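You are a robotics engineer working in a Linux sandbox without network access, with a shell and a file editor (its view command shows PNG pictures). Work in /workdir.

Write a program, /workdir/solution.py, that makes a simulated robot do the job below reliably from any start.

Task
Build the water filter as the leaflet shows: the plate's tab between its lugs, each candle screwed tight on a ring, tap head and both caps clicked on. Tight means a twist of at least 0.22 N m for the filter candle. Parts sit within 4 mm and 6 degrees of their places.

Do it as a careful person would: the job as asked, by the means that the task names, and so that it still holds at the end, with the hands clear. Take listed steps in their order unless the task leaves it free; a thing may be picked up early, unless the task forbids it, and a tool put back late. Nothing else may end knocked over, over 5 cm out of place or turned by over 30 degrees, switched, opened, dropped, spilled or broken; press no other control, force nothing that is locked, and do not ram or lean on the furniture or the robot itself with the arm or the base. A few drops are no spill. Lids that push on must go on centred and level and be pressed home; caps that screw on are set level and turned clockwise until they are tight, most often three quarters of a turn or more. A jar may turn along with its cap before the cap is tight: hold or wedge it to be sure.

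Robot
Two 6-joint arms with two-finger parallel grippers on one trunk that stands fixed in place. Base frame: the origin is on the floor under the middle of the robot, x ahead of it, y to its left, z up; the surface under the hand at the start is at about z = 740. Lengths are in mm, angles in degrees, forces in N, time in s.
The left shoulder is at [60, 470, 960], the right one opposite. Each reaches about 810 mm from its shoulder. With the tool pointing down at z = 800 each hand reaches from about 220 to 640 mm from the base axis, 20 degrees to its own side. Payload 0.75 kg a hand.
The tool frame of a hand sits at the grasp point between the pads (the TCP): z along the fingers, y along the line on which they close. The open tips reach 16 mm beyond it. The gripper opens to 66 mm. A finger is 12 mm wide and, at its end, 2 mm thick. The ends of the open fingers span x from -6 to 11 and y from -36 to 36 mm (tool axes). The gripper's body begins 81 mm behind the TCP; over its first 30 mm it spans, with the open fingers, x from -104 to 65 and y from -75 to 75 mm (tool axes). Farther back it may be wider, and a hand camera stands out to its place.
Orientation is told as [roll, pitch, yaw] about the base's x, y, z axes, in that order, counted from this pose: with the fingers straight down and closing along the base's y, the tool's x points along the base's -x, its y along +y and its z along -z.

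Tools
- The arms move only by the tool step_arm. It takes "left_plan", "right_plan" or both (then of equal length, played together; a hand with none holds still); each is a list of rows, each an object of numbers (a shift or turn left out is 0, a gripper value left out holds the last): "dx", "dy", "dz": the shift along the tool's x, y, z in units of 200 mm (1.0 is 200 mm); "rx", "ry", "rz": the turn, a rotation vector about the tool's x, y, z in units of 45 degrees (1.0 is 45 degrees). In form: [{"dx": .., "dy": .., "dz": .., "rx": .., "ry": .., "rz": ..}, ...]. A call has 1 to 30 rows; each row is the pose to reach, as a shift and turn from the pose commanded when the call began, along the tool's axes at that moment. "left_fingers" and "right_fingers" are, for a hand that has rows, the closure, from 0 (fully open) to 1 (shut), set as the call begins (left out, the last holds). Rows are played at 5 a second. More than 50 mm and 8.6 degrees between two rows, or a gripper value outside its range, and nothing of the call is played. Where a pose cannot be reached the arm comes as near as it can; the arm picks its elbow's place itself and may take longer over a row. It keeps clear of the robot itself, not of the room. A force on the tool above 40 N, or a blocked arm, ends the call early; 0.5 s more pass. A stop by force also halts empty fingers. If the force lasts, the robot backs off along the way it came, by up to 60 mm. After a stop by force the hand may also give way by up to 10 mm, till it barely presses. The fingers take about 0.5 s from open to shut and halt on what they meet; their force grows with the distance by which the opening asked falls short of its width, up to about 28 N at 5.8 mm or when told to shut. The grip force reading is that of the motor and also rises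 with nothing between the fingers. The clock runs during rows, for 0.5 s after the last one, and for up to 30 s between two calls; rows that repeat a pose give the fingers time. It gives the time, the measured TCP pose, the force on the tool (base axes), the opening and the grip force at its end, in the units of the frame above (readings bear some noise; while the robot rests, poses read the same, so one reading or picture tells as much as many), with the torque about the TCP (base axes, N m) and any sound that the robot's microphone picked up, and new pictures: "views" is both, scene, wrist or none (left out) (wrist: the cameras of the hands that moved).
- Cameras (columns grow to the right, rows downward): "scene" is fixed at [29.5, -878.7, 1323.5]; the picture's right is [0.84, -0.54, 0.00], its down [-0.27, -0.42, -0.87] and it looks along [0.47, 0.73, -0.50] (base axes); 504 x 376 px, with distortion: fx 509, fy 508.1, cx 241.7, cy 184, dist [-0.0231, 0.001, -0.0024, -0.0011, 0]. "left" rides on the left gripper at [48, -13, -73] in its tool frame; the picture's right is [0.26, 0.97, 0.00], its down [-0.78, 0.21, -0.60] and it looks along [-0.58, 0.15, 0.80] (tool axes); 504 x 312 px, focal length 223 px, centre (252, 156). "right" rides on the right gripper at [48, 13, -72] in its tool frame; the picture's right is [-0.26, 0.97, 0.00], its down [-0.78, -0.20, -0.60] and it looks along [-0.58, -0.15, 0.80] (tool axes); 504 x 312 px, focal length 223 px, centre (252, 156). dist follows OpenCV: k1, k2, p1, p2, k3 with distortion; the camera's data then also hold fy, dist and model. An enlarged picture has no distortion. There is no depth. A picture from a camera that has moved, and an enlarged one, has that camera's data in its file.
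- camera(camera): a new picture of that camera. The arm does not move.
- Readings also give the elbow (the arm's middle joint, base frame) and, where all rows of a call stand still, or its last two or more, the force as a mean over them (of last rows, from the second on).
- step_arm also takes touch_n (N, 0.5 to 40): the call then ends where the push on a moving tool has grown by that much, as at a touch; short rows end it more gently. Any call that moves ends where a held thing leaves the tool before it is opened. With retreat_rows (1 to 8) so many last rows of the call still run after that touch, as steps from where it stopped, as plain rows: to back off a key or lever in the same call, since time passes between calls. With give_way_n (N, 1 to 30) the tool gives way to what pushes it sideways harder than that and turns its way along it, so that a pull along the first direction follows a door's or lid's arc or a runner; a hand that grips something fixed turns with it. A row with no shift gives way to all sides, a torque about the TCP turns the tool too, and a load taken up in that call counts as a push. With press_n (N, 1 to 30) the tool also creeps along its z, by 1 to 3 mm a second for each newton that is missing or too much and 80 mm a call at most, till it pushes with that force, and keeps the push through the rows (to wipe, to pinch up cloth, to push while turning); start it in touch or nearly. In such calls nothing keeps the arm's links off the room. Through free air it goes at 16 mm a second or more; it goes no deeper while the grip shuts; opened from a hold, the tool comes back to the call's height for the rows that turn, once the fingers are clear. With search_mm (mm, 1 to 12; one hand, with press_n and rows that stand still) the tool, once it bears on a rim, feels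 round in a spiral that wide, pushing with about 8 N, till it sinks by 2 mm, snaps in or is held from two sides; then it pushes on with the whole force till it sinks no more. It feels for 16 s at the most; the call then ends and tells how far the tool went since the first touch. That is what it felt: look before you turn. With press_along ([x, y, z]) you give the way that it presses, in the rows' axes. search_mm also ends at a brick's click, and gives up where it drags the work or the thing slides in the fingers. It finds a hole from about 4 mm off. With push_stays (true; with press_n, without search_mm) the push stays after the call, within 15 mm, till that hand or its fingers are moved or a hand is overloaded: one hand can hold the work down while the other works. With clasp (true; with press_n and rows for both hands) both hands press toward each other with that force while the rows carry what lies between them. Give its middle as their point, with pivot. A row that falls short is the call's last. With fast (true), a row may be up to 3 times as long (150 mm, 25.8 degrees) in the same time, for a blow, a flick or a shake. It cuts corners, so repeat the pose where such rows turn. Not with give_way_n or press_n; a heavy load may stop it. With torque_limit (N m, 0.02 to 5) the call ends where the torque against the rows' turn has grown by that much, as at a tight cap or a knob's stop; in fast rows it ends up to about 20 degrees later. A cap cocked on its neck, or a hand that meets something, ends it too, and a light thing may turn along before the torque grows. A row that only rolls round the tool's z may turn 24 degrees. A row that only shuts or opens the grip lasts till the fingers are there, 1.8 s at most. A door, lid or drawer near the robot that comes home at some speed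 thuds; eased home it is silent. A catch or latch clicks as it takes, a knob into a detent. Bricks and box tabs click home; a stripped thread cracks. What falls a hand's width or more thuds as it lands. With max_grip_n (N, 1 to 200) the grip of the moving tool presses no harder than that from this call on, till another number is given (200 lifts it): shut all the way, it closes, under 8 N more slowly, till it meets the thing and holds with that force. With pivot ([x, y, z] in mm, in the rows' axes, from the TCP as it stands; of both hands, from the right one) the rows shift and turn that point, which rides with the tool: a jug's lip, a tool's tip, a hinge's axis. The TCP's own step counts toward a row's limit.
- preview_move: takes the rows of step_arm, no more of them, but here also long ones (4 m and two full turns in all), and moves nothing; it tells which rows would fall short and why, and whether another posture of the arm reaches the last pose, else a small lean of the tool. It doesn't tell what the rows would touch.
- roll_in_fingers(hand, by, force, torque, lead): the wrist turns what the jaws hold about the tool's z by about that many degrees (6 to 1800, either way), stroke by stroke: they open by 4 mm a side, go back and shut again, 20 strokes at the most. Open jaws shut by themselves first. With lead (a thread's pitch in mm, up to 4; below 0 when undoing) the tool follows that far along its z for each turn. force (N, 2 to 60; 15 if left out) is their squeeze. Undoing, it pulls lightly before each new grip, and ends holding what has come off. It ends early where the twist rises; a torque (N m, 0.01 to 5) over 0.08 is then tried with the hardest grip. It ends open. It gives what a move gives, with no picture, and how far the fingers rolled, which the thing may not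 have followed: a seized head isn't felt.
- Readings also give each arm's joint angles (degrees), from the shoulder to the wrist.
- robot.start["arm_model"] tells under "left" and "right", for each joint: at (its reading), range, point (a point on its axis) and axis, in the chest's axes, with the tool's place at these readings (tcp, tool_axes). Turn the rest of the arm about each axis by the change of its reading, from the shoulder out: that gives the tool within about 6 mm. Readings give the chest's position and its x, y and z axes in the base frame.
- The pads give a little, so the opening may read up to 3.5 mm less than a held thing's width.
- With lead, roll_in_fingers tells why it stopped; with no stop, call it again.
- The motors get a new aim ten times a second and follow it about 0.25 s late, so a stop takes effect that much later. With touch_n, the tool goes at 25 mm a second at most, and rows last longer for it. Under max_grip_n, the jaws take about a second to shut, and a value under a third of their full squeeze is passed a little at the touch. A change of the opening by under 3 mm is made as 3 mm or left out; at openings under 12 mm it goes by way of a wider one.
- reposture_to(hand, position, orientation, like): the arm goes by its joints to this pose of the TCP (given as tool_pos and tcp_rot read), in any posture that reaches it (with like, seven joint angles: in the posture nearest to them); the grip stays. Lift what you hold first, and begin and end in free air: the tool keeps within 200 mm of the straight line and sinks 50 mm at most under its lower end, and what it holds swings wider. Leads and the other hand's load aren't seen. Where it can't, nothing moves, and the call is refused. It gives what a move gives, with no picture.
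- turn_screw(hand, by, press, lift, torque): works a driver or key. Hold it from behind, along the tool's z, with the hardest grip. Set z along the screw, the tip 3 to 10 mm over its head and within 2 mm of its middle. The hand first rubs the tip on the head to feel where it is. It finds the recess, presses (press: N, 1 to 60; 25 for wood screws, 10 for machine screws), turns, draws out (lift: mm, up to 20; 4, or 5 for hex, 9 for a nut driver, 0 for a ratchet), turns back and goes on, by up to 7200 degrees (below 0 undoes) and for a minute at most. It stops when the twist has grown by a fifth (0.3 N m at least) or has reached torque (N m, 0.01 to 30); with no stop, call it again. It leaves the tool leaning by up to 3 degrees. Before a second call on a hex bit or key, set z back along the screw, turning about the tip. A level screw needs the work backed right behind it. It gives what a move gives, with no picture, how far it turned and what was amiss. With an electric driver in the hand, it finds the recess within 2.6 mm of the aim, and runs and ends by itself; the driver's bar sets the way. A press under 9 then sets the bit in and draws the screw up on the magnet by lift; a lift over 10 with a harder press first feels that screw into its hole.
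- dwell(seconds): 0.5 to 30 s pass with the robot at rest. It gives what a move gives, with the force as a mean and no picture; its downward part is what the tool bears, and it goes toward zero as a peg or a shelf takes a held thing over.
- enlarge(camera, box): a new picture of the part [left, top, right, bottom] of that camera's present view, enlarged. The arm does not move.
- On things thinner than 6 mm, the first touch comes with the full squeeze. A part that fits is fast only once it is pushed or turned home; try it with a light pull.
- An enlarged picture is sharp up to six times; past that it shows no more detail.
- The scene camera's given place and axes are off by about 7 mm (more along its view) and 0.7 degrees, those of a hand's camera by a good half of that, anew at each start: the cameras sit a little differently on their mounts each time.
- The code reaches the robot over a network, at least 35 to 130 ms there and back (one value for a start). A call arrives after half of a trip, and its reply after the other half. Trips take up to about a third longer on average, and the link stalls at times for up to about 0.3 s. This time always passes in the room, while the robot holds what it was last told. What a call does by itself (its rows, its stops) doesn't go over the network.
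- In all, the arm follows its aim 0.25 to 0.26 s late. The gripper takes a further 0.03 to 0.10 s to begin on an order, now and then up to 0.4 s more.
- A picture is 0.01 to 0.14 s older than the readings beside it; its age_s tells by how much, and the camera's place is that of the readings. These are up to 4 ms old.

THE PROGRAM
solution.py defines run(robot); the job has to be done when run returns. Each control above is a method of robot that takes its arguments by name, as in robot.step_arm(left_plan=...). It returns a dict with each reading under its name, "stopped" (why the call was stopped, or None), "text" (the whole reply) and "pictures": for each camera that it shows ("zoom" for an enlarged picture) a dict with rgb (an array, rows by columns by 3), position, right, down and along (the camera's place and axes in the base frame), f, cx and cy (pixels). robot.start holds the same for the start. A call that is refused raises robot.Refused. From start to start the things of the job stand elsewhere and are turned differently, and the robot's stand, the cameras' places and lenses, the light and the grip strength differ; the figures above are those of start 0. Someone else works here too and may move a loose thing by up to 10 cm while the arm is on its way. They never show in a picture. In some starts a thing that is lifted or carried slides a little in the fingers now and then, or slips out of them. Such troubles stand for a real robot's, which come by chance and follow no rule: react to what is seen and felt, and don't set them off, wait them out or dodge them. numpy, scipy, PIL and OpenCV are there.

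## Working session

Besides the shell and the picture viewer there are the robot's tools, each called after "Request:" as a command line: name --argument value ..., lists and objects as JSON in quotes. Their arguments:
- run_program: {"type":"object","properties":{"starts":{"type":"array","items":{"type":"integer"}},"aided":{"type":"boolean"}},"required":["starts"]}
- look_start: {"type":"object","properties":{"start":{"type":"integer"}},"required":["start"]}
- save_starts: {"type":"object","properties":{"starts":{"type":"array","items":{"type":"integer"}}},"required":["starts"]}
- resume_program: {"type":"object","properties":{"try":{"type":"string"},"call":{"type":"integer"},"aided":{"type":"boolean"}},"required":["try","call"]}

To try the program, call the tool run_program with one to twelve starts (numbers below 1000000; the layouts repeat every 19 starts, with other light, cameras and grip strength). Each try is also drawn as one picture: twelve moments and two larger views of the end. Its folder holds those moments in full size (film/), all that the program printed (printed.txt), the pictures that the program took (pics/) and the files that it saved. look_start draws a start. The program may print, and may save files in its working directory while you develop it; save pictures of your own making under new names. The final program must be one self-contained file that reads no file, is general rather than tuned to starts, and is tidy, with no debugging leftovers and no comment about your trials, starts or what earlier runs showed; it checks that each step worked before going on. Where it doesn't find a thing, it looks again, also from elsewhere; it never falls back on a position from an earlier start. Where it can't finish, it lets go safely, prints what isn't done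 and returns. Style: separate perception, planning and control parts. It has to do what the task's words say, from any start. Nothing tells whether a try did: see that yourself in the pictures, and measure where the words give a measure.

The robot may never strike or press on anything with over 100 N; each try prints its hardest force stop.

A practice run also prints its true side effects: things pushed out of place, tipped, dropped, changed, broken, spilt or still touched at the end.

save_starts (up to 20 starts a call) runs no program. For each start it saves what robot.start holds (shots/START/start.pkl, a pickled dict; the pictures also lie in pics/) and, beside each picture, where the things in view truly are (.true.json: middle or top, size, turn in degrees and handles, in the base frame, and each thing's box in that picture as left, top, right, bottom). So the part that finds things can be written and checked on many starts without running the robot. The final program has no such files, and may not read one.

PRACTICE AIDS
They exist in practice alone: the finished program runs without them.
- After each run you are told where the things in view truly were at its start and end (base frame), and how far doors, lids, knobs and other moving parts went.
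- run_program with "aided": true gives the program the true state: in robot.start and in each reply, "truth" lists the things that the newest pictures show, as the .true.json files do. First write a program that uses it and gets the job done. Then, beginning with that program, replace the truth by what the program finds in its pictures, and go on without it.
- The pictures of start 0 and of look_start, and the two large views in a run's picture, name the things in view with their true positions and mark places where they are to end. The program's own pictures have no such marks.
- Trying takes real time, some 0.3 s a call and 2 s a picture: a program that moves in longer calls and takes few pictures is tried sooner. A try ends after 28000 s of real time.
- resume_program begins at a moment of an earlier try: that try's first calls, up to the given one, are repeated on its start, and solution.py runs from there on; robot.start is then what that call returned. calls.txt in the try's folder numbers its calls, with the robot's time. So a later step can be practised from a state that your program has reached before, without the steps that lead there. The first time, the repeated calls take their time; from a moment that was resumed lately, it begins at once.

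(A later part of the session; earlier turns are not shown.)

Request:
run_program --starts '[83,84,85,86,87,88,89,90,91,92,95,97]' --aided true

```text
start 83: the program ran to its end; ended at 1985 s after 1182 calls; force stops 0; side effects: none; picture: runs/063_start83/film.png
truly, at the start (base frame, mm): filter tank middle [587.0, 35.0, 848.0], turned -88.0 degrees; candle plate middle [618.0, 241.0, 780.0], turned -88.0 degrees; sealing ring middle [505.0, -84.0, 762.0], turned -88.0 degrees; sealing ring middle [508.0, -154.0, 762.0], turned -88.0 degrees; sealing ring middle [511.0, -224.0, 762.0], turned -88.0 degrees; filter barrel middle [644.0, -178.0, 819.0], turned -88.0 degrees; filter lid middle [462.0, 360.0, 766.0], turned -88.0 degrees; strainer cup middle [681.0, 495.0, 765.0], turned -177.0 degrees; filter candle middle [692.0, -305.0, 776.0], turned 57.0 degrees; filter candle middle [595.0, -335.0, 803.0], turned -88.0 degrees; filter candle middle [500.0, -339.0, 803.0], turned -88.0 degrees; dust cap middle [457.0, 205.0, 760.0], turned 118.0 degrees; tap head middle [442.0, 124.0, 766.0], turned -88.0 degrees; vent cap middle [457.0, -122.0, 761.0], turned 87.0 degrees; black work board middle [555.0, 33.0, 754.0], turned -88.0 degrees
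truly, at the end (base frame, mm): filter tank middle [437.0, -537.0, 836.0], turned -28.0 degrees; candle plate middle [451.0, -511.0, 944.0], turned -28.0 degrees; filter barrel middle [454.0, -503.0, 1000.0], turned -55.0 degrees; filter lid middle [454.0, -502.0, 1074.0], turned 176.0 degrees; strainer cup middle [455.0, -503.0, 1082.0], turned 176.0 degrees; filter candle middle [479.0, -542.0, 989.0], turned 170.0 degrees; filter candle middle [409.0, -505.0, 989.0], turned -124.0 degrees; filter candle middle [477.0, -463.0, 989.0], turned -94.0 degrees; dust cap middle [455.0, -503.0, 1101.0], turned 55.0 degrees; tap head middle [395.0, -616.0, 868.0], turned -86.0 degrees; vent cap middle [455.0, -503.0, 971.0], turned 28.0 degrees
END 17

start 84: the program ran to its end; ended at 2038 s after 1144 calls; force stops 0; side effects: none; picture: runs/063_start84/film.png
truly, at the start (base frame, mm): filter tank middle [475.0, -18.0, 848.0], turned -90.0 degrees; candle plate middle [514.0, 187.0, 780.0], turned -90.0 degrees; sealing ring middle [388.0, -133.0, 762.0], turned -90.0 degrees; sealing ring middle [388.0, -203.0, 762.0], turned -90.0 degrees; sealing ring middle [389.0, -273.0, 762.0], turned -90.0 degrees; filter barrel middle [547.0, -230.0, 819.0], turned 28.0 degrees; filter lid middle [340.0, 409.0, 764.0], turned -171.0 degrees; strainer cup middle [567.0, 344.0, 773.0], turned -36.0 degrees; filter candle middle [576.0, -384.0, 776.0], turned 111.0 degrees; filter candle middle [469.0, -388.0, 803.0], turned -90.0 degrees; filter candle middle [374.0, -388.0, 803.0], turned -90.0 degrees; dust cap middle [331.0, 154.0, 760.0], turned -54.0 degrees; tap head middle [333.0, 77.0, 766.0], turned -90.0 degrees; vent cap middle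 [318.0, -168.0, 761.0], turned -90.0 degrees; black work board middle [443.0, -18.0, 754.0], turned -90.0 degrees
truly, at the end (base frame, mm): filter tank middle [392.0, -595.0, 836.0], turned -164.0 degrees; candle plate middle [400.0, -626.0, 944.0], turned -164.0 degrees; filter barrel middle [402.0, -634.0, 1000.0], turned -105.0 degrees; filter lid middle [401.0, -633.0, 1074.0], turned -41.0 degrees; strainer cup middle [402.0, -633.0, 1082.0], turned -161.0 degrees; filter candle middle [416.0, -679.0, 989.0], turned 155.0 degrees; filter candle middle [358.0, -623.0, 989.0], turned -141.0 degrees; filter candle middle [435.0, -601.0, 989.0], turned -128.0 degrees; dust cap middle [402.0, -633.0, 1101.0], turned -147.0 degrees; tap head middle [367.0, -509.0, 868.0], turned 152.0 degrees; vent cap middle [403.0, -635.0, 971.0], turned -163.0 degrees
END 17

start 85: the program ran to its end; ended at 3646 s after 1809 calls; force stops 0; side effects: none; picture: runs/063_start85/film.png
truly, at the start (base frame, mm): filter tank middle [482.0, 33.0, 848.0], turned -87.0 degrees; candle plate middle [511.0, 240.0, 780.0], turned -87.0 degrees; sealing ring middle [401.0, -86.0, 762.0], turned -87.0 degrees; sealing ring middle [405.0, -156.0, 762.0], turned -87.0 degrees; sealing ring middle [408.0, -226.0, 762.0], turned -87.0 degrees; filter barrel middle [600.0, -166.0, 819.0], turned 170.0 degrees; filter lid middle [354.0, 357.0, 766.0], turned -87.0 degrees; strainer cup middle [506.0, 441.0, 773.0], turned -44.0 degrees; filter candle middle [571.0, -348.0, 776.0], turned 90.0 degrees; filter candle middle [494.0, -337.0, 803.0], turned -87.0 degrees; filter candle middle [399.0, -342.0, 803.0], turned -87.0 degrees; dust cap middle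 [326.0, 210.0, 760.0], turned -87.0 degrees; tap head middle [336.0, 120.0, 766.0], turned -87.0 degrees; vent cap middle [333.0, -125.0, 761.0], turned -87.0 degrees; black work board middle [450.0, 31.0, 754.0], turned -87.0 degrees
truly, at the end (base frame, mm): filter tank middle [405.0, -562.0, 837.0], turned -160.0 degrees; candle plate middle [414.0, -592.0, 945.0], turned -160.0 degrees; sealing ring middle [447.0, -565.0, 936.0], turned -125.0 degrees; sealing ring middle [372.0, -593.0, 935.0], turned 115.0 degrees; filter barrel middle [405.0, -775.0, 807.0], turned 171.0 degrees; filter lid middle [354.0, 357.0, 766.0], turned -87.0 degrees; strainer cup middle [506.0, 441.0, 773.0], turned -44.0 degrees; filter candle middle [270.0, -752.0, 791.0], turned -91.0 degrees; filter candle middle [328.0, -206.0, 803.0], turned -57.0 degrees; filter candle middle [399.0, -342.0, 803.0], turned -87.0 degrees; dust cap middle [326.0, 210.0, 760.0], turned -87.0 degrees; tap head middle [373.0, -478.0, 869.0], turned 159.0 degrees; vent cap middle [418.0, -600.0, 971.0], turned -50.0 degrees
While fitting the ring: the ring does not show in its place.
While fitting the ring: the ring is not to be found.
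While fitting the ring: the ring is not to be found.
While fitting the ring: the ring is not to be found.
While fitting the ring: the ring is not to be found.
While fitting the ring: the ring is not to be found.
While fitting the ring: the ring is not to be found.
While fitting the ring: the ring is not to be found.
END 9

start 86: the program ran to its end; ended at 2000 s after 1212 calls; force stops 0; side effects: none; picture: runs/063_start86/film.png
truly, at the start (base frame, mm): filter tank middle [594.0, 90.0, 848.0], turned -90.0 degrees; candle plate middle [633.0, 295.0, 780.0], turned -90.0 degrees; sealing ring middle [508.0, -25.0, 762.0], turned -90.0 degrees; sealing ring middle [508.0, -95.0, 762.0], turned -90.0 degrees; sealing ring middle [509.0, -165.0, 762.0], turned -90.0 degrees; filter barrel middle [656.0, -135.0, 819.0], turned 158.0 degrees; filter lid middle [465.0, 507.0, 766.0], turned 163.0 degrees; strainer cup middle [685.0, 507.0, 773.0], turned 39.0 degrees; filter candle middle [684.0, -280.0, 803.0], turned -90.0 degrees; filter candle middle [596.0, -296.0, 776.0], turned 76.0 degrees; filter candle middle [494.0, -280.0, 803.0], turned -90.0 degrees; dust cap middle [447.0, 274.0, 760.0], turned -90.0 degrees; tap head middle [452.0, 184.0, 766.0], turned -90.0 degrees; vent cap middle [438.0, -61.0, 761.0], turned -90.0 degrees; black work board middle [563.0, 90.0, 754.0], turned -90.0 degrees
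truly, at the end (base frame, mm): filter tank middle [456.0, -471.0, 836.0], turned 153.0 degrees; candle plate middle [444.0, -497.0, 944.0], turned 153.0 degrees; filter barrel middle [438.0, -506.0, 1000.0], turned 114.0 degrees; filter lid middle [437.0, -506.0, 1074.0], turned 71.0 degrees; strainer cup middle [436.0, -507.0, 1082.0], turned -49.0 degrees; filter candle middle [485.0, -503.0, 989.0], turned 159.0 degrees; filter candle middle [415.0, -467.0, 989.0], turned 25.0 degrees; filter candle middle [418.0, -546.0, 989.0], turned -81.0 degrees; dust cap middle [436.0, -507.0, 1101.0], turned -150.0 degrees; tap head middle [497.0, -391.0, 868.0], turned 111.0 degrees; vent cap middle [439.0, -505.0, 971.0], turned -148.0 degrees
While fitting the ring: the ring cannot be brought to its place as it is held.
END 17

start 87: the program ran to its end; ended at 2011 s after 1207 calls; force stops 0; side effects: none; picture: runs/063_start87/film.png
truly, at the start (base frame, mm): filter tank middle [487.0, 12.0, 848.0], turned -88.0 degrees; candle plate middle [521.0, 218.0, 780.0], turned -88.0 degrees; sealing ring middle [404.0, -106.0, 762.0], turned -88.0 degrees; sealing ring middle [406.0, -176.0, 762.0], turned -88.0 degrees; sealing ring middle [408.0, -246.0, 762.0], turned -88.0 degrees; filter barrel middle [568.0, -195.0, 819.0], turned -110.0 degrees; filter lid middle [366.0, 338.0, 766.0], turned -88.0 degrees; strainer cup middle [532.0, 415.0, 773.0], turned -57.0 degrees; filter candle middle [586.0, -356.0, 803.0], turned -88.0 degrees; filter candle middle [497.0, -345.0, 776.0], turned 0.0 degrees; filter candle middle [396.0, -361.0, 803.0], turned -88.0 degrees; dust cap middle [336.0, 193.0, 760.0], turned -88.0 degrees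; tap head middle [343.0, 103.0, 766.0], turned -88.0 degrees; vent cap middle [335.0, -143.0, 761.0], turned -88.0 degrees; black work board middle [456.0, 11.0, 754.0], turned -88.0 degrees
truly, at the end (base frame, mm): filter tank middle [405.0, -571.0, 837.0], turned -165.0 degrees; candle plate middle [414.0, -602.0, 944.0], turned -165.0 degrees; filter barrel middle [416.0, -609.0, 1000.0], turned -161.0 degrees; filter lid middle [415.0, -609.0, 1074.0], turned 162.0 degrees; strainer cup middle [415.0, -609.0, 1082.0], turned 164.0 degrees; filter candle middle [372.0, -599.0, 989.0], turned -61.0 degrees; filter candle middle [428.0, -655.0, 989.0], turned 160.0 degrees; filter candle middle [449.0, -578.0, 989.0], turned -126.0 degrees; dust cap middle [415.0, -609.0, 1101.0], turned -166.0 degrees; tap head middle [382.0, -485.0, 868.0], turned 152.0 degrees; vent cap middle [416.0, -611.0, 971.0], turned -125.0 degrees
END 17

start 88: the program ran to its end; ended at 2143 s after 1244 calls; force stops 0; side effects: none; picture: runs/063_start88/film.png
truly, at the start (base frame, mm): filter tank middle [536.0, -10.0, 848.0], turned -88.0 degrees; candle plate middle [570.0, 196.0, 780.0], turned -88.0 degrees; sealing ring middle [453.0, -127.0, 762.0], turned -88.0 degrees; sealing ring middle [454.0, -197.0, 762.0], turned -88.0 degrees; sealing ring middle [456.0, -267.0, 762.0], turned -88.0 degrees; filter barrel middle [574.0, -249.0, 819.0], turned 1.0 degrees; filter lid middle [401.0, 404.0, 766.0], turned 177.0 degrees; strainer cup middle [631.0, 361.0, 773.0], turned -143.0 degrees; filter candle middle [634.0, -377.0, 803.0], turned -88.0 degrees; filter candle middle [537.0, -397.0, 776.0], turned 149.0 degrees; filter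 candle middle [459.0, -382.0, 776.0], turned 85.0 degrees; dust cap middle [384.0, 171.0, 760.0], turned -88.0 degrees; tap head middle [392.0, 81.0, 766.0], turned -88.0 degrees; vent cap middle [397.0, -147.0, 761.0], turned 18.0 degrees; black work board middle [504.0, -11.0, 754.0], turned -88.0 degrees
truly, at the end (base frame, mm): filter tank middle [386.0, -596.0, 836.0], turned -165.0 degrees; candle plate middle [394.0, -624.0, 944.0], turned -166.0 degrees; filter barrel middle [395.0, -633.0, 1000.0], turned -107.0 degrees; filter lid middle [394.0, -633.0, 1074.0], turned 111.0 degrees; strainer cup middle [394.0, -634.0, 1082.0], turned 86.0 degrees; filter candle middle [429.0, -601.0, 989.0], turned -156.0 degrees; filter candle middle [352.0, -621.0, 989.0], turned -20.0 degrees; filter candle middle [407.0, -678.0, 989.0], turned -11.0 degrees; dust cap middle [394.0, -634.0, 1101.0], turned 176.0 degrees; tap head middle [363.0, -510.0, 869.0], turned 150.0 degrees; vent cap middle [396.0, -633.0, 971.0], turned -56.0 degrees
While placing the tank: the candle is not where it was.
END 17

start 89: the program ran to its end; ended at 2251 s after 1333 calls; force stops 0; side effects: none; picture: runs/063_start89/film.png
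truly, at the start (base frame, mm): filter tank middle [468.0, -69.0, 848.0], turned -91.0 degrees; candle plate middle [511.0, 136.0, 780.0], turned -91.0 degrees; sealing ring middle [379.0, -182.0, 762.0], turned -91.0 degrees; sealing ring middle [378.0, -252.0, 762.0], turned -91.0 degrees; sealing ring middle [377.0, -322.0, 762.0], turned -91.0 degrees; filter barrel middle [531.0, -261.0, 819.0], turned -87.0 degrees; filter lid middle [363.0, 263.0, 766.0], turned -91.0 degrees; strainer cup middle [499.0, 323.0, 773.0], turned -55.0 degrees; filter candle middle [550.0, -440.0, 803.0], turned -91.0 degrees; filter candle middle [455.0, -438.0, 803.0], turned -91.0 degrees; filter candle middle [360.0, -437.0, 803.0], turned -91.0 degrees; dust cap middle [325.0, 119.0, 760.0], turned -91.0 degrees; tap head middle [328.0, 29.0, 766.0], turned -91.0 degrees; vent cap middle [289.0, -221.0, 761.0], turned 57.0 degrees; black work board middle [436.0, -68.0, 754.0], turned -91.0 degrees
truly, at the end (base frame, mm): filter tank middle [364.0, -644.0, 836.0], turned -172.0 degrees; candle plate middle [368.0, -673.0, 944.0], turned -172.0 degrees; filter barrel middle [368.0, -681.0, 1000.0], turned -81.0 degrees; filter lid middle [367.0, -681.0, 1074.0], turned 92.0 degrees; strainer cup middle [367.0, -681.0, 1082.0], turned 175.0 degrees; filter candle middle [326.0, -664.0, 989.0], turned -135.0 degrees; filter candle middle [375.0, -727.0, 989.0], turned -136.0 degrees; filter candle middle [405.0, -653.0, 989.0], turned -121.0 degrees; dust cap middle [367.0, -681.0, 1101.0], turned -179.0 degrees; tap head middle [351.0, -556.0, 868.0], turned 129.0 degrees; vent cap middle [369.0, -681.0, 971.0], turned -23.0 degrees
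While fitting the plate: the plate does not go into its place.
While fitting the barrel: the barrel is not where it was.
END 17

start 90: the program ran to its end; ended at 2125 s after 1330 calls; force stops 0; side effects: none; picture: runs/063_start90/film.png
truly, at the start (base frame, mm): filter tank middle [464.0, -23.0, 848.0], turned -89.0 degrees; candle plate middle [501.0, 183.0, 780.0], turned -89.0 degrees; sealing ring middle [378.0, -139.0, 762.0], turned -89.0 degrees; sealing ring middle [379.0, -209.0, 762.0], turned -89.0 degrees; sealing ring middle [380.0, -279.0, 762.0], turned -89.0 degrees; filter barrel middle [508.0, -257.0, 819.0], turned 0.0 degrees; filter lid middle [369.0, 414.0, 764.0], turned -70.0 degrees; strainer cup middle [585.0, 420.0, 767.0], turned -110.0 degrees; filter candle middle [556.0, -392.0, 803.0], turned -89.0 degrees; filter candle middle [461.0, -393.0, 803.0], turned -89.0 degrees; filter candle middle [366.0, -394.0, 803.0], turned -89.0 degrees; dust cap middle [316.0, 178.0, 760.0], turned 0.0 degrees; tap head middle [321.0, 71.0, 766.0], turned -89.0 degrees; vent cap middle [324.0, -186.0, 761.0], turned 75.0 degrees; black work board middle [432.0, -23.0, 754.0], turned -89.0 degrees
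truly, at the end (base frame, mm): filter tank middle [409.0, -605.0, 836.0], turned 180.0 degrees; candle plate middle [410.0, -635.0, 944.0], turned -180.0 degrees; filter barrel middle [409.0, -643.0, 1000.0], turned -94.0 degrees; filter lid middle [409.0, -642.0, 1074.0], turned 46.0 degrees; strainer cup middle [409.0, -642.0, 1082.0], turned 46.0 degrees; filter candle middle [411.0, -690.0, 989.0], turned -142.0 degrees; filter candle middle [370.0, -621.0, 989.0], turned -141.0 degrees; filter candle middle [450.0, -621.0, 989.0], turned -127.0 degrees; dust cap middle [409.0, -642.0, 1101.0], turned -110.0 degrees; tap head middle [410.0, -516.0, 868.0], turned 135.0 degrees
While fitting the plate: the plate does not go into its place.
While fitting the plate: the right arm stopped: stopped in row 6 (right hand): the held thing left the tool; the commanded pose is now the measured one.
END 17

start 91: the program ran to its end; ended at 2120 s after 1228 calls; force stops 0; side effects: none; picture: runs/063_start91/film.png
truly, at the start (base frame, mm): filter tank middle [522.0, 98.0, 848.0], turned -87.0 degrees; candle plate middle [552.0, 305.0, 780.0], turned -87.0 degrees; sealing ring middle [441.0, -21.0, 762.0], turned -87.0 degrees; sealing ring middle [444.0, -91.0, 762.0], turned -87.0 degrees; sealing ring middle [447.0, -161.0, 762.0], turned -87.0 degrees; filter barrel middle [632.0, -133.0, 819.0], turned -91.0 degrees; filter lid middle [396.0, 423.0, 766.0], turned -87.0 degrees; strainer cup middle [600.0, 490.0, 773.0], turned 101.0 degrees; filter candle middle [627.0, -268.0, 803.0], turned -87.0 degrees; filter candle middle [532.0, -272.0, 803.0], turned -87.0 degrees; filter candle middle [437.0, -276.0, 803.0], turned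 -87.0 degrees; dust cap middle [384.0, 282.0, 760.0], turned 26.0 degrees; tap head middle [376.0, 187.0, 766.0], turned -87.0 degrees; vent cap middle [373.0, -59.0, 761.0], turned -87.0 degrees; black work board middle [491.0, 97.0, 754.0], turned -87.0 degrees
truly, at the end (base frame, mm): filter tank middle [414.0, -490.0, 836.0], turned -157.0 degrees; candle plate middle [427.0, -517.0, 944.0], turned -157.0 degrees; filter barrel middle [430.0, -525.0, 1000.0], turned 143.0 degrees; filter lid middle [429.0, -525.0, 1074.0], turned 165.0 degrees; strainer cup middle [429.0, -526.0, 1082.0], turned -17.0 degrees; filter candle middle [448.0, -567.0, 989.0], turned 122.0 degrees; filter candle middle [384.0, -520.0, 989.0], turned -132.0 degrees; filter candle middle [458.0, -488.0, 989.0], turned -124.0 degrees; dust cap middle [429.0, -526.0, 1101.0], turned -66.0 degrees; tap head middle [379.0, -408.0, 868.0], turned 130.0 degrees; vent cap middle [430.0, -525.0, 971.0], turned -155.0 degrees
While fitting the candle: the right arm stopped: stopped in row 8 (right hand): the held thing left the tool; the commanded pose is now the measured one.
While fitting the strainer: the left arm stopped: stopped in row 9 (left hand): the held thing left the tool; the commanded pose is now the measured one.
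END 17

start 92: the program ran to its end; ended at 2136 s after 1218 calls; force stops 0; side effects: none; picture: runs/063_start92/film.png
truly, at the start (base frame, mm): filter tank middle [537.0, 83.0, 848.0], turned -92.0 degrees; candle plate middle [584.0, 286.0, 780.0], turned -92.0 degrees; sealing ring middle [447.0, -29.0, 762.0], turned -92.0 degrees; sealing ring middle [445.0, -99.0, 762.0], turned -92.0 degrees; sealing ring middle [442.0, -169.0, 762.0], turned -92.0 degrees; filter barrel middle [578.0, -134.0, 819.0], turned -92.0 degrees; filter lid middle [437.0, 416.0, 766.0], turned -92.0 degrees; strainer cup middle [632.0, 492.0, 773.0], turned -171.0 degrees; filter candle middle [613.0, -290.0, 803.0], turned -92.0 degrees; filter candle middle [504.0, -265.0, 776.0], turned 40.0 degrees; filter candle middle [423.0, -284.0, 803.0], turned -92.0 degrees; dust cap middle [382.0, 271.0, 760.0], turned -101.0 degrees; tap head middle [399.0, 183.0, 766.0], turned -92.0 degrees; vent cap middle [388.0, -45.0, 761.0], turned 133.0 degrees; black work board middle [506.0, 84.0, 754.0], turned -92.0 degrees
truly, at the end (base frame, mm): filter tank middle [409.0, -492.0, 836.0], turned -156.0 degrees; candle plate middle [423.0, -520.0, 944.0], turned -156.0 degrees; filter barrel middle [425.0, -528.0, 1000.0], turned -171.0 degrees; filter lid middle [425.0, -528.0, 1074.0], turned 160.0 degrees; strainer cup middle [426.0, -527.0, 1082.0], turned 68.0 degrees; filter candle middle [445.0, -570.0, 989.0], turned -137.0 degrees; filter candle middle [381.0, -523.0, 989.0], turned -29.0 degrees; filter candle middle [454.0, -491.0, 989.0], turned -137.0 degrees; dust cap middle [426.0, -527.0, 1101.0], turned -178.0 degrees; tap head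 middle [372.0, -410.0, 868.0], turned 99.0 degrees; vent cap middle [427.0, -528.0, 971.0], turned 68.0 degrees
END 17

start 95: the program ran to its end; ended at 2123 s after 1199 calls; force stops 0; side effects: none; picture: runs/063_start95/film.png
truly, at the start (base frame, mm): filter tank middle [483.0, -94.0, 848.0], turned -88.0 degrees; candle plate middle [514.0, 113.0, 780.0], turned -88.0 degrees; sealing ring middle [401.0, -212.0, 762.0], turned -88.0 degrees; sealing ring middle [404.0, -282.0, 762.0], turned -88.0 degrees; sealing ring middle [406.0, -352.0, 762.0], turned -88.0 degrees; filter barrel middle [571.0, -298.0, 819.0], turned -92.0 degrees; filter lid middle [359.0, 232.0, 766.0], turned -88.0 degrees; strainer cup middle [580.0, 346.0, 768.0], turned 53.0 degrees; filter candle middle [589.0, -438.0, 776.0], turned 11.0 degrees; filter candle middle [505.0, -441.0, 776.0], turned -34.0 degrees; filter candle middle [400.0, -433.0, 776.0], turned 108.0 degrees; dust cap middle [320.0, 97.0, 760.0], turned -13.0 degrees; tap head middle [338.0, -4.0, 766.0], turned -88.0 degrees; vent cap middle [351.0, -246.0, 761.0], turned -16.0 degrees; black work board middle [451.0, -95.0, 754.0], turned -88.0 degrees
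truly, at the end (base frame, mm): filter tank middle [381.0, -655.0, 836.0], turned -56.0 degrees; candle plate middle [406.0, -637.0, 944.0], turned -56.0 degrees; filter barrel middle [413.0, -632.0, 1000.0], turned 137.0 degrees; filter lid middle [411.0, -631.0, 1074.0], turned 92.0 degrees; strainer cup middle [411.0, -631.0, 1082.0], turned -173.0 degrees; filter candle middle [372.0, -612.0, 989.0], turned -2.0 degrees; dust cap middle [411.0, -631.0, 1101.0], turned -101.0 degrees; tap head middle [307.0, -705.0, 868.0], turned -112.0 degrees
While placing the tank: the right arm stopped: stopped in row 8 (right hand): the held thing left the tool; the commanded pose is now the measured one.
END 17

start 97: the program ran to its end; ended at 2291 s after 1310 calls; force stops 0; side effects: none; picture: runs/063_start97/film.png
truly, at the start (base frame, mm): filter tank middle [585.0, 96.0, 848.0], turned -89.0 degrees; candle plate middle [620.0, 302.0, 780.0], turned -89.0 degrees; sealing ring middle [502.0, -21.0, 762.0], turned -89.0 degrees; sealing ring middle [503.0, -91.0, 762.0], turned -89.0 degrees; sealing ring middle [505.0, -161.0, 762.0], turned -89.0 degrees; filter barrel middle [678.0, -117.0, 819.0], turned 40.0 degrees; filter lid middle [475.0, 521.0, 765.0], turned 71.0 degrees; strainer cup middle [659.0, 490.0, 773.0], turned -22.0 degrees; filter candle middle [699.0, -288.0, 776.0], turned -162.0 degrees; filter candle middle [587.0, -274.0, 803.0], turned -89.0 degrees; filter candle middle [493.0, -277.0, 803.0], turned -89.0 degrees; dust cap middle [435.0, 277.0, 760.0], turned -89.0 degrees; tap head middle [442.0, 187.0, 766.0], turned -89.0 degrees; vent cap middle [459.0, -68.0, 761.0], turned 30.0 degrees; black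 work board middle [554.0, 95.0, 754.0], turned -89.0 degrees
truly, at the end (base frame, mm): filter tank middle [431.0, -481.0, 836.0], turned 163.0 degrees; candle plate middle [423.0, -510.0, 944.0], turned 164.0 degrees; filter barrel middle [420.0, -518.0, 1000.0], turned 22.0 degrees; filter lid middle [419.0, -517.0, 1074.0], turned -120.0 degrees; strainer cup middle [419.0, -516.0, 1082.0], turned -139.0 degrees; filter candle middle [465.0, -508.0, 989.0], turned -61.0 degrees; filter candle middle [388.0, -486.0, 989.0], turned -127.0 degrees; filter candle middle [407.0, -563.0, 989.0], turned -68.0 degrees; dust cap middle [419.0, -516.0, 1101.0], turned -163.0 degrees; tap head middle [457.0, -395.0, 868.0], turned 105.0 degrees
While placing the tank: the candle is not where it was.
While placing the tank: the tank is not where it was.
END 17
```

```bash
cd /workdir; for d in runs/063_*; do echo $d $(grep OFFS $d/log.txt | tail -1 | cut -d'|' -f1); done
```

```text
runs/063_start83 OFFS plat(-0.5 0.2 y0) barr(-0.1 -1.0) lid(-1.0 -1.4) stra(-0.6 -0.1) cand(-0.4 -0.4) cand(-0.2 0.1) cand(-0.2 0.6)
runs/063_start84 OFFS plat(-3.0 0.9 y0) barr(-2.3 1.1) lid(-1.1 1.8) stra(-1.4 0.9) cand(-3.5 0.1) cand(-2.6 0.6) cand(-2.7 0.2)
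runs/063_start85 OFFS plat(0.3 -0.3 y1)
runs/063_start86 OFFS plat(0.4 -1.1 y0) barr(-1.5 0.1) lid(-1.9 1.0) stra(-3.3 1.5) cand(-0.4 -0.5) cand(-0.1 -1.5) cand(-0.2 -0.2)
runs/063_start87 OFFS plat(-3.2 -0.7 y0) barr(-1.7 -0.8) lid(-1.4 0.2) stra(-1.4 0.2) cand(-3.6 -0.7) cand(-3.2 -0.5) cand(-3.2 -0.9)
runs/063_start88 OFFS plat(-0.1 -0.3 y-1) barr(-0.2 0.9) lid(0.1 1.8) stra(-0.9 2.1) cand(-1.1 -0.4) cand(-0.4 -0.5) cand(-0.7 0.9)
runs/063_start89 OFFS plat(-0.2 0.1 y0) barr(0.7 1.2) lid(0.8 2.2) stra(0.8 2.2)
runs/063_start90 OFFS plat(-1.0 -1.0 y0) barr(-0.1 0.0) lid(0.9 0.0) stra(0.9 0.0) cand(-1.1 -2.0) cand(-1.1 -0.8) cand(-1.1 -1.2)
runs/063_start91 OFFS plat(-0.9 -1.4 y-0) barr(-0.6 -1.1) lid(-0.2 -0.1) stra(-1.1 0.3) cand(-0.3 -1.2) cand(-1.0 -0.5) cand(-0.5 -1.4)
runs/063_start92 OFFS plat(-2.2 -1.4 y0) barr(-1.5 0.0) lid(-1.5 0.0) stra(-1.0 -1.3) cand(-2.0 -1.2) cand(-2.0 -1.6) cand(-2.5 -1.7)
runs/063_start95 OFFS plat(-1.7 -0.9 y-0) barr(-1.5 -1.2) lid(-0.4 -3.1) stra(-0.4 -3.1) cand(-2.4 -0.9) cand(-1.7 -0.8)
runs/063_start97 OFFS plat(-1.0 -1.0 y1) barr(-0.7 -0.3) lid(-0.0 1.0) stra(0.9 1.2) cand(-1.0 -0.6) cand(-2.5 -0.2)
```

```bash
cd /workdir; grep -B26 -A12 "ring does not show" runs/063_start85/log.txt | cut -c1-150; ls runs/063_start85/*.pkl | xargs -n1 basename | tr '\n' ' '
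```

```text
  m199 plate 0.68/0.67 d [ 0.2  2.4  0.1  0.1 -0.1  0.2] 0.1s
  m200 ring 0.65/0.87 d [ 0.7  1.3  0.1 -0.  -0.8  0. ] 0.2s
  m201 plate 0.63/0.38 d [ 0.1  0.3  0.1 -0.1  0.2 -0. ] 0.1s
 < sits_well ('SEATED', 'ring', True, False, '[-0.8 -0.2 -0.6 lean 0.4 yaw -150.3]') 0s
== step 9 fitting the ring call 598 t 163.0
 > review ('ring', '[397.5 -84.9 759.2 lean 0.0 yaw 0.2]')
  m202 ring 0.72/0.91 d [ 0.7  0.4 -0.7  0.1 -0.1  0. ] 0.1s
 < next_transfer ('right', '13.9', ('top', -1.5, 0), True) 1s
 > take_hold ('right', 'ring', ('top', -1.5, 0), '[397.9 -84.7 759.2 lean 0.0 yaw 0.3]', 'call', 601)
  m203 ring 0.68/0.94 d [-0.1 -0.2 -0.1  0.  -0.1  0. ] 0.1s
  m204 ring 0.68/0.94 d [-0.2 -0.1 -0.2  0.1 -0.   0. ] 0.1s
 < take_hold ('open', 33.2) 0s
  m205 hand ring 0.67/0.77 d [ 1.  -1.2  0.4 -1.   0.4 -1. ] 0.0s
  m206 hand ring 0.61/0.77 d [-0.  -0.  -0.   0.2  0.8  0. ] 0.0s
  m207 plate 0.51/0.31 d [ 0.1  0.1 -0.   0.1  0.1 -0.2] 0.1s
  m208 hand ring 0.57/0.77 d [-0.   0.   0.1  0.1 -0.3 -0. ] 0.1s
    g z 958.8 miss [ 1.2 -0.1  2.5 -0.1 -0.2 -0. ] F [ 3.9 -1.6 10.3] 
    g z 956.1 miss [ 1.5  0.3  2.3 -0.1 -0.1 -0. ] F [ 2.7 -2.8  9.5] 
    g z 953.5 miss [ 1.5 -0.1  2.2 -0.1 -0.2 -0.1] F [ 3.9 -1.2  9.8] 
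    g z 951.0 miss [ 1.5 -0.3  2.2 -0.1 -0.4 -0.2] F [ 5.  -2.2  9.6] 
    g z 949.5 miss [ 1.6 -0.8  3.2 -0.2 -0.5 -0. ] F [ 6.6 -1.8 15.6] 
 < lower 7.5 0s
  m209 ring 0.17/0.87 d [-1.3 -4.8  8.6  4.   8.5 -0. ] 0.3s
  m210 plate 0.53/0.38 d [-0.5 -2.7  0.   0.1  0.  -0. ] 0.2s
  m211 ring 0.20/0.80 d [ 2.6 -0.9  4.4  3.1  2.   0. ] 0.2s
  m212 plate 0.56/0.64 d [-0.2 -0.2 -0.1 -0.2  0.2 -0.1] 0.1s
While fitting the ring: the ring does not show in its place.
  m213 ring 0.26/0.88 d [-0.4 -2.8  8.2  7.4  7.2  0.4] 0.2s
  m214 ring 0.25/0.81 d [6.1 1.6 1.9 3.  3.8 0.8] 0.2s
  m215 ring 0.39/0.91 d [-0.6  0.5 11.5 13.1  8.6 -0. ] 0.2s
 < identify ('ring', False, 1, '[432.8 -641.9 932.2 lean 0.2 yaw 110.9]', '[435.1 -640.0 932.3 lean 0.1 yaw -84.3]') 1s
  m216 ring 0.32/0.90 d [-0.9  0.7  2.7  7.3  6.6  0.3] 0.2s
  m217 ring 0.26/0.88 d [1.3 3.4 2.  9.1 4.9 0.4] 0.1s
  m218 ring 0.34/0.95 d [-0.4  2.3  4.7  8.7  5.1 -0.1] 0.2s
 < identify ('ring', False, 1, '[433.3 -644.6 940.0 lean 0.0 yaw 0.0]', '[435.1 -640.0 932.3 lean 0.1 yaw -84.3]') 1s
  m219 ring 0.68/0.86 d [ 2.7 -4.  -2.  -0.6  0.3  0.1] 0.1s
  m220 ring 0.74/0.67 d [ 3.7 -2.2 -1.3  0.  -0.2  0. ] 0.1s
  m221 ring 0.68/0.77 d [ 3.2 -3.1 -1.1 -0.3 -0.1  0. ] 0.2s
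 < identify ('ring', False, 1, '[368.3 -589.6 932.5 lean 0.0 yaw 0.0]', '[435.1 -640.0 932.3 lean 0.1 yaw -84.3]') 1s
ck00_0.pkl ck01_24.pkl ck02_42.pkl ck03_141.pkl ck04_349.pkl ck05_396.pkl ck06_465.pkl ck07_509.pkl ck08_555.pkl ck09_598.pkl fail_1143.pkl fail_1309.pkl fail_1476.pkl fail_1642.pkl fail_1808.pkl fail_1809.pkl fail_645.pkl fail_811.pkl fail_977.pkl views.pkl 
```

View /workdir/runs/063_start85/film.png

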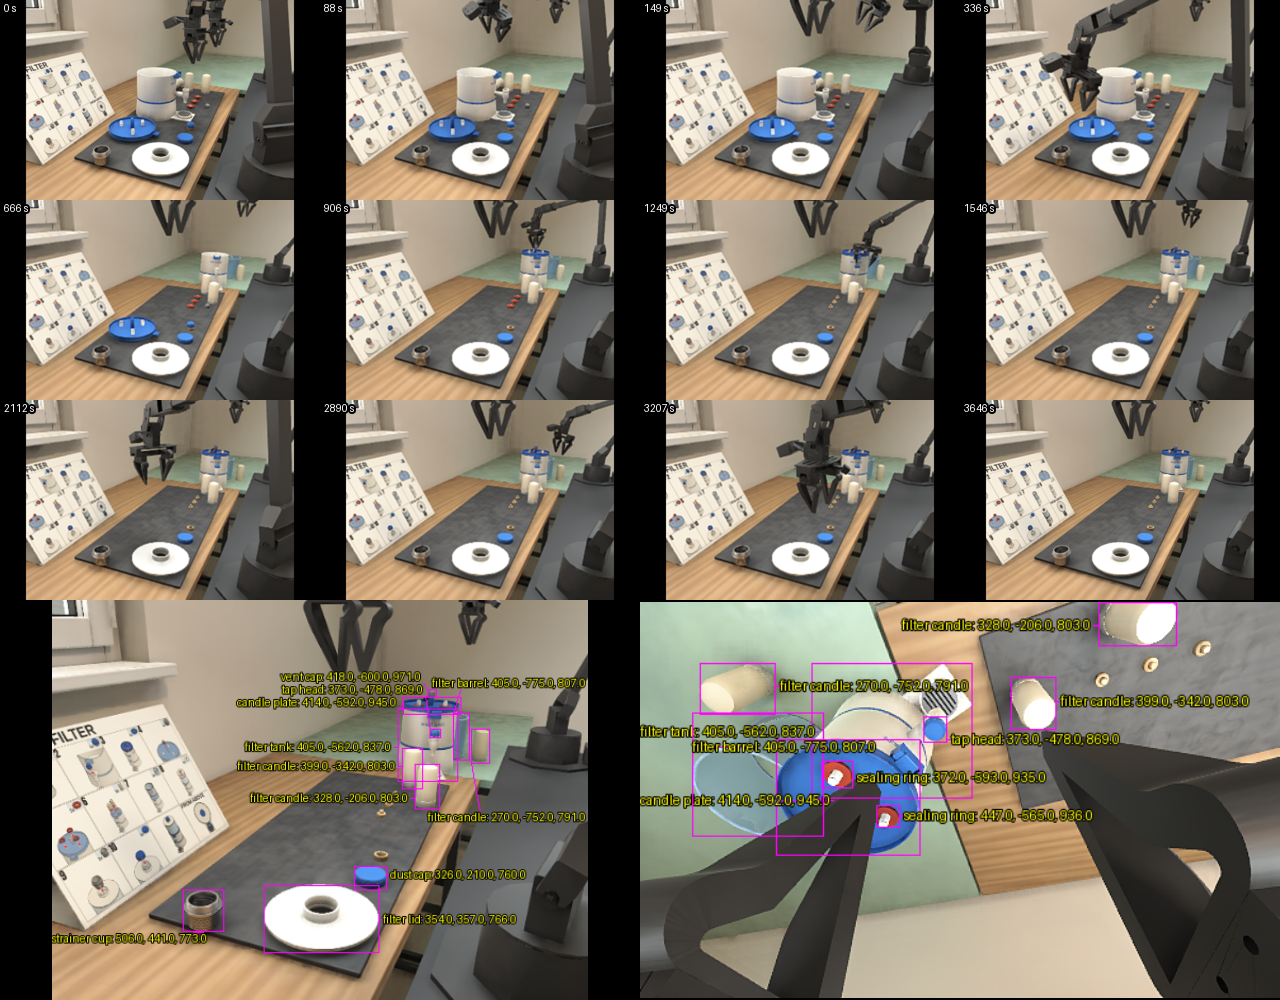

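```bash
cd /workdir; ls; wc -l src2/*.py
```

```text
__pycache__
bak_1315
bak_1530
build.py
dimfit.py
ed.py
em.py
em2.py
em3.py
exp.py
final.py
fr.py
harness_solution.py
jx.py
lagfit.py
lg.sh
lib0.py
lint.py
mont.py
offs.py
pics
rect.py
rp.sh
runs
shots
solution.py
src
src2
src2_lift
start0
t1.py
t2.py
t3.py
t_board.py
t_clear.py
t_haul.py
t_lane.py
t_seed.py
   205 src2/arm.py
    79 src2/calib.py
    25 src2/dev.py
   128 src2/devlog.py
    80 src2/exp1.py
    37 src2/exp2.py
    15 src2/exp3.py
   216 src2/find.py
    47 src2/fing.py
   175 src2/geom.py
    35 src2/harness.py
   142 src2/haul.py
   184 src2/job.py
    68 src2/kin.py
   237 src2/move.py
    92 src2/parts.py
   285 src2/plan.py
   308 src2/room.py
   358 src2/shapes.py
   128 src2/watch.py
   367 src2/work.py
  3211 total
```

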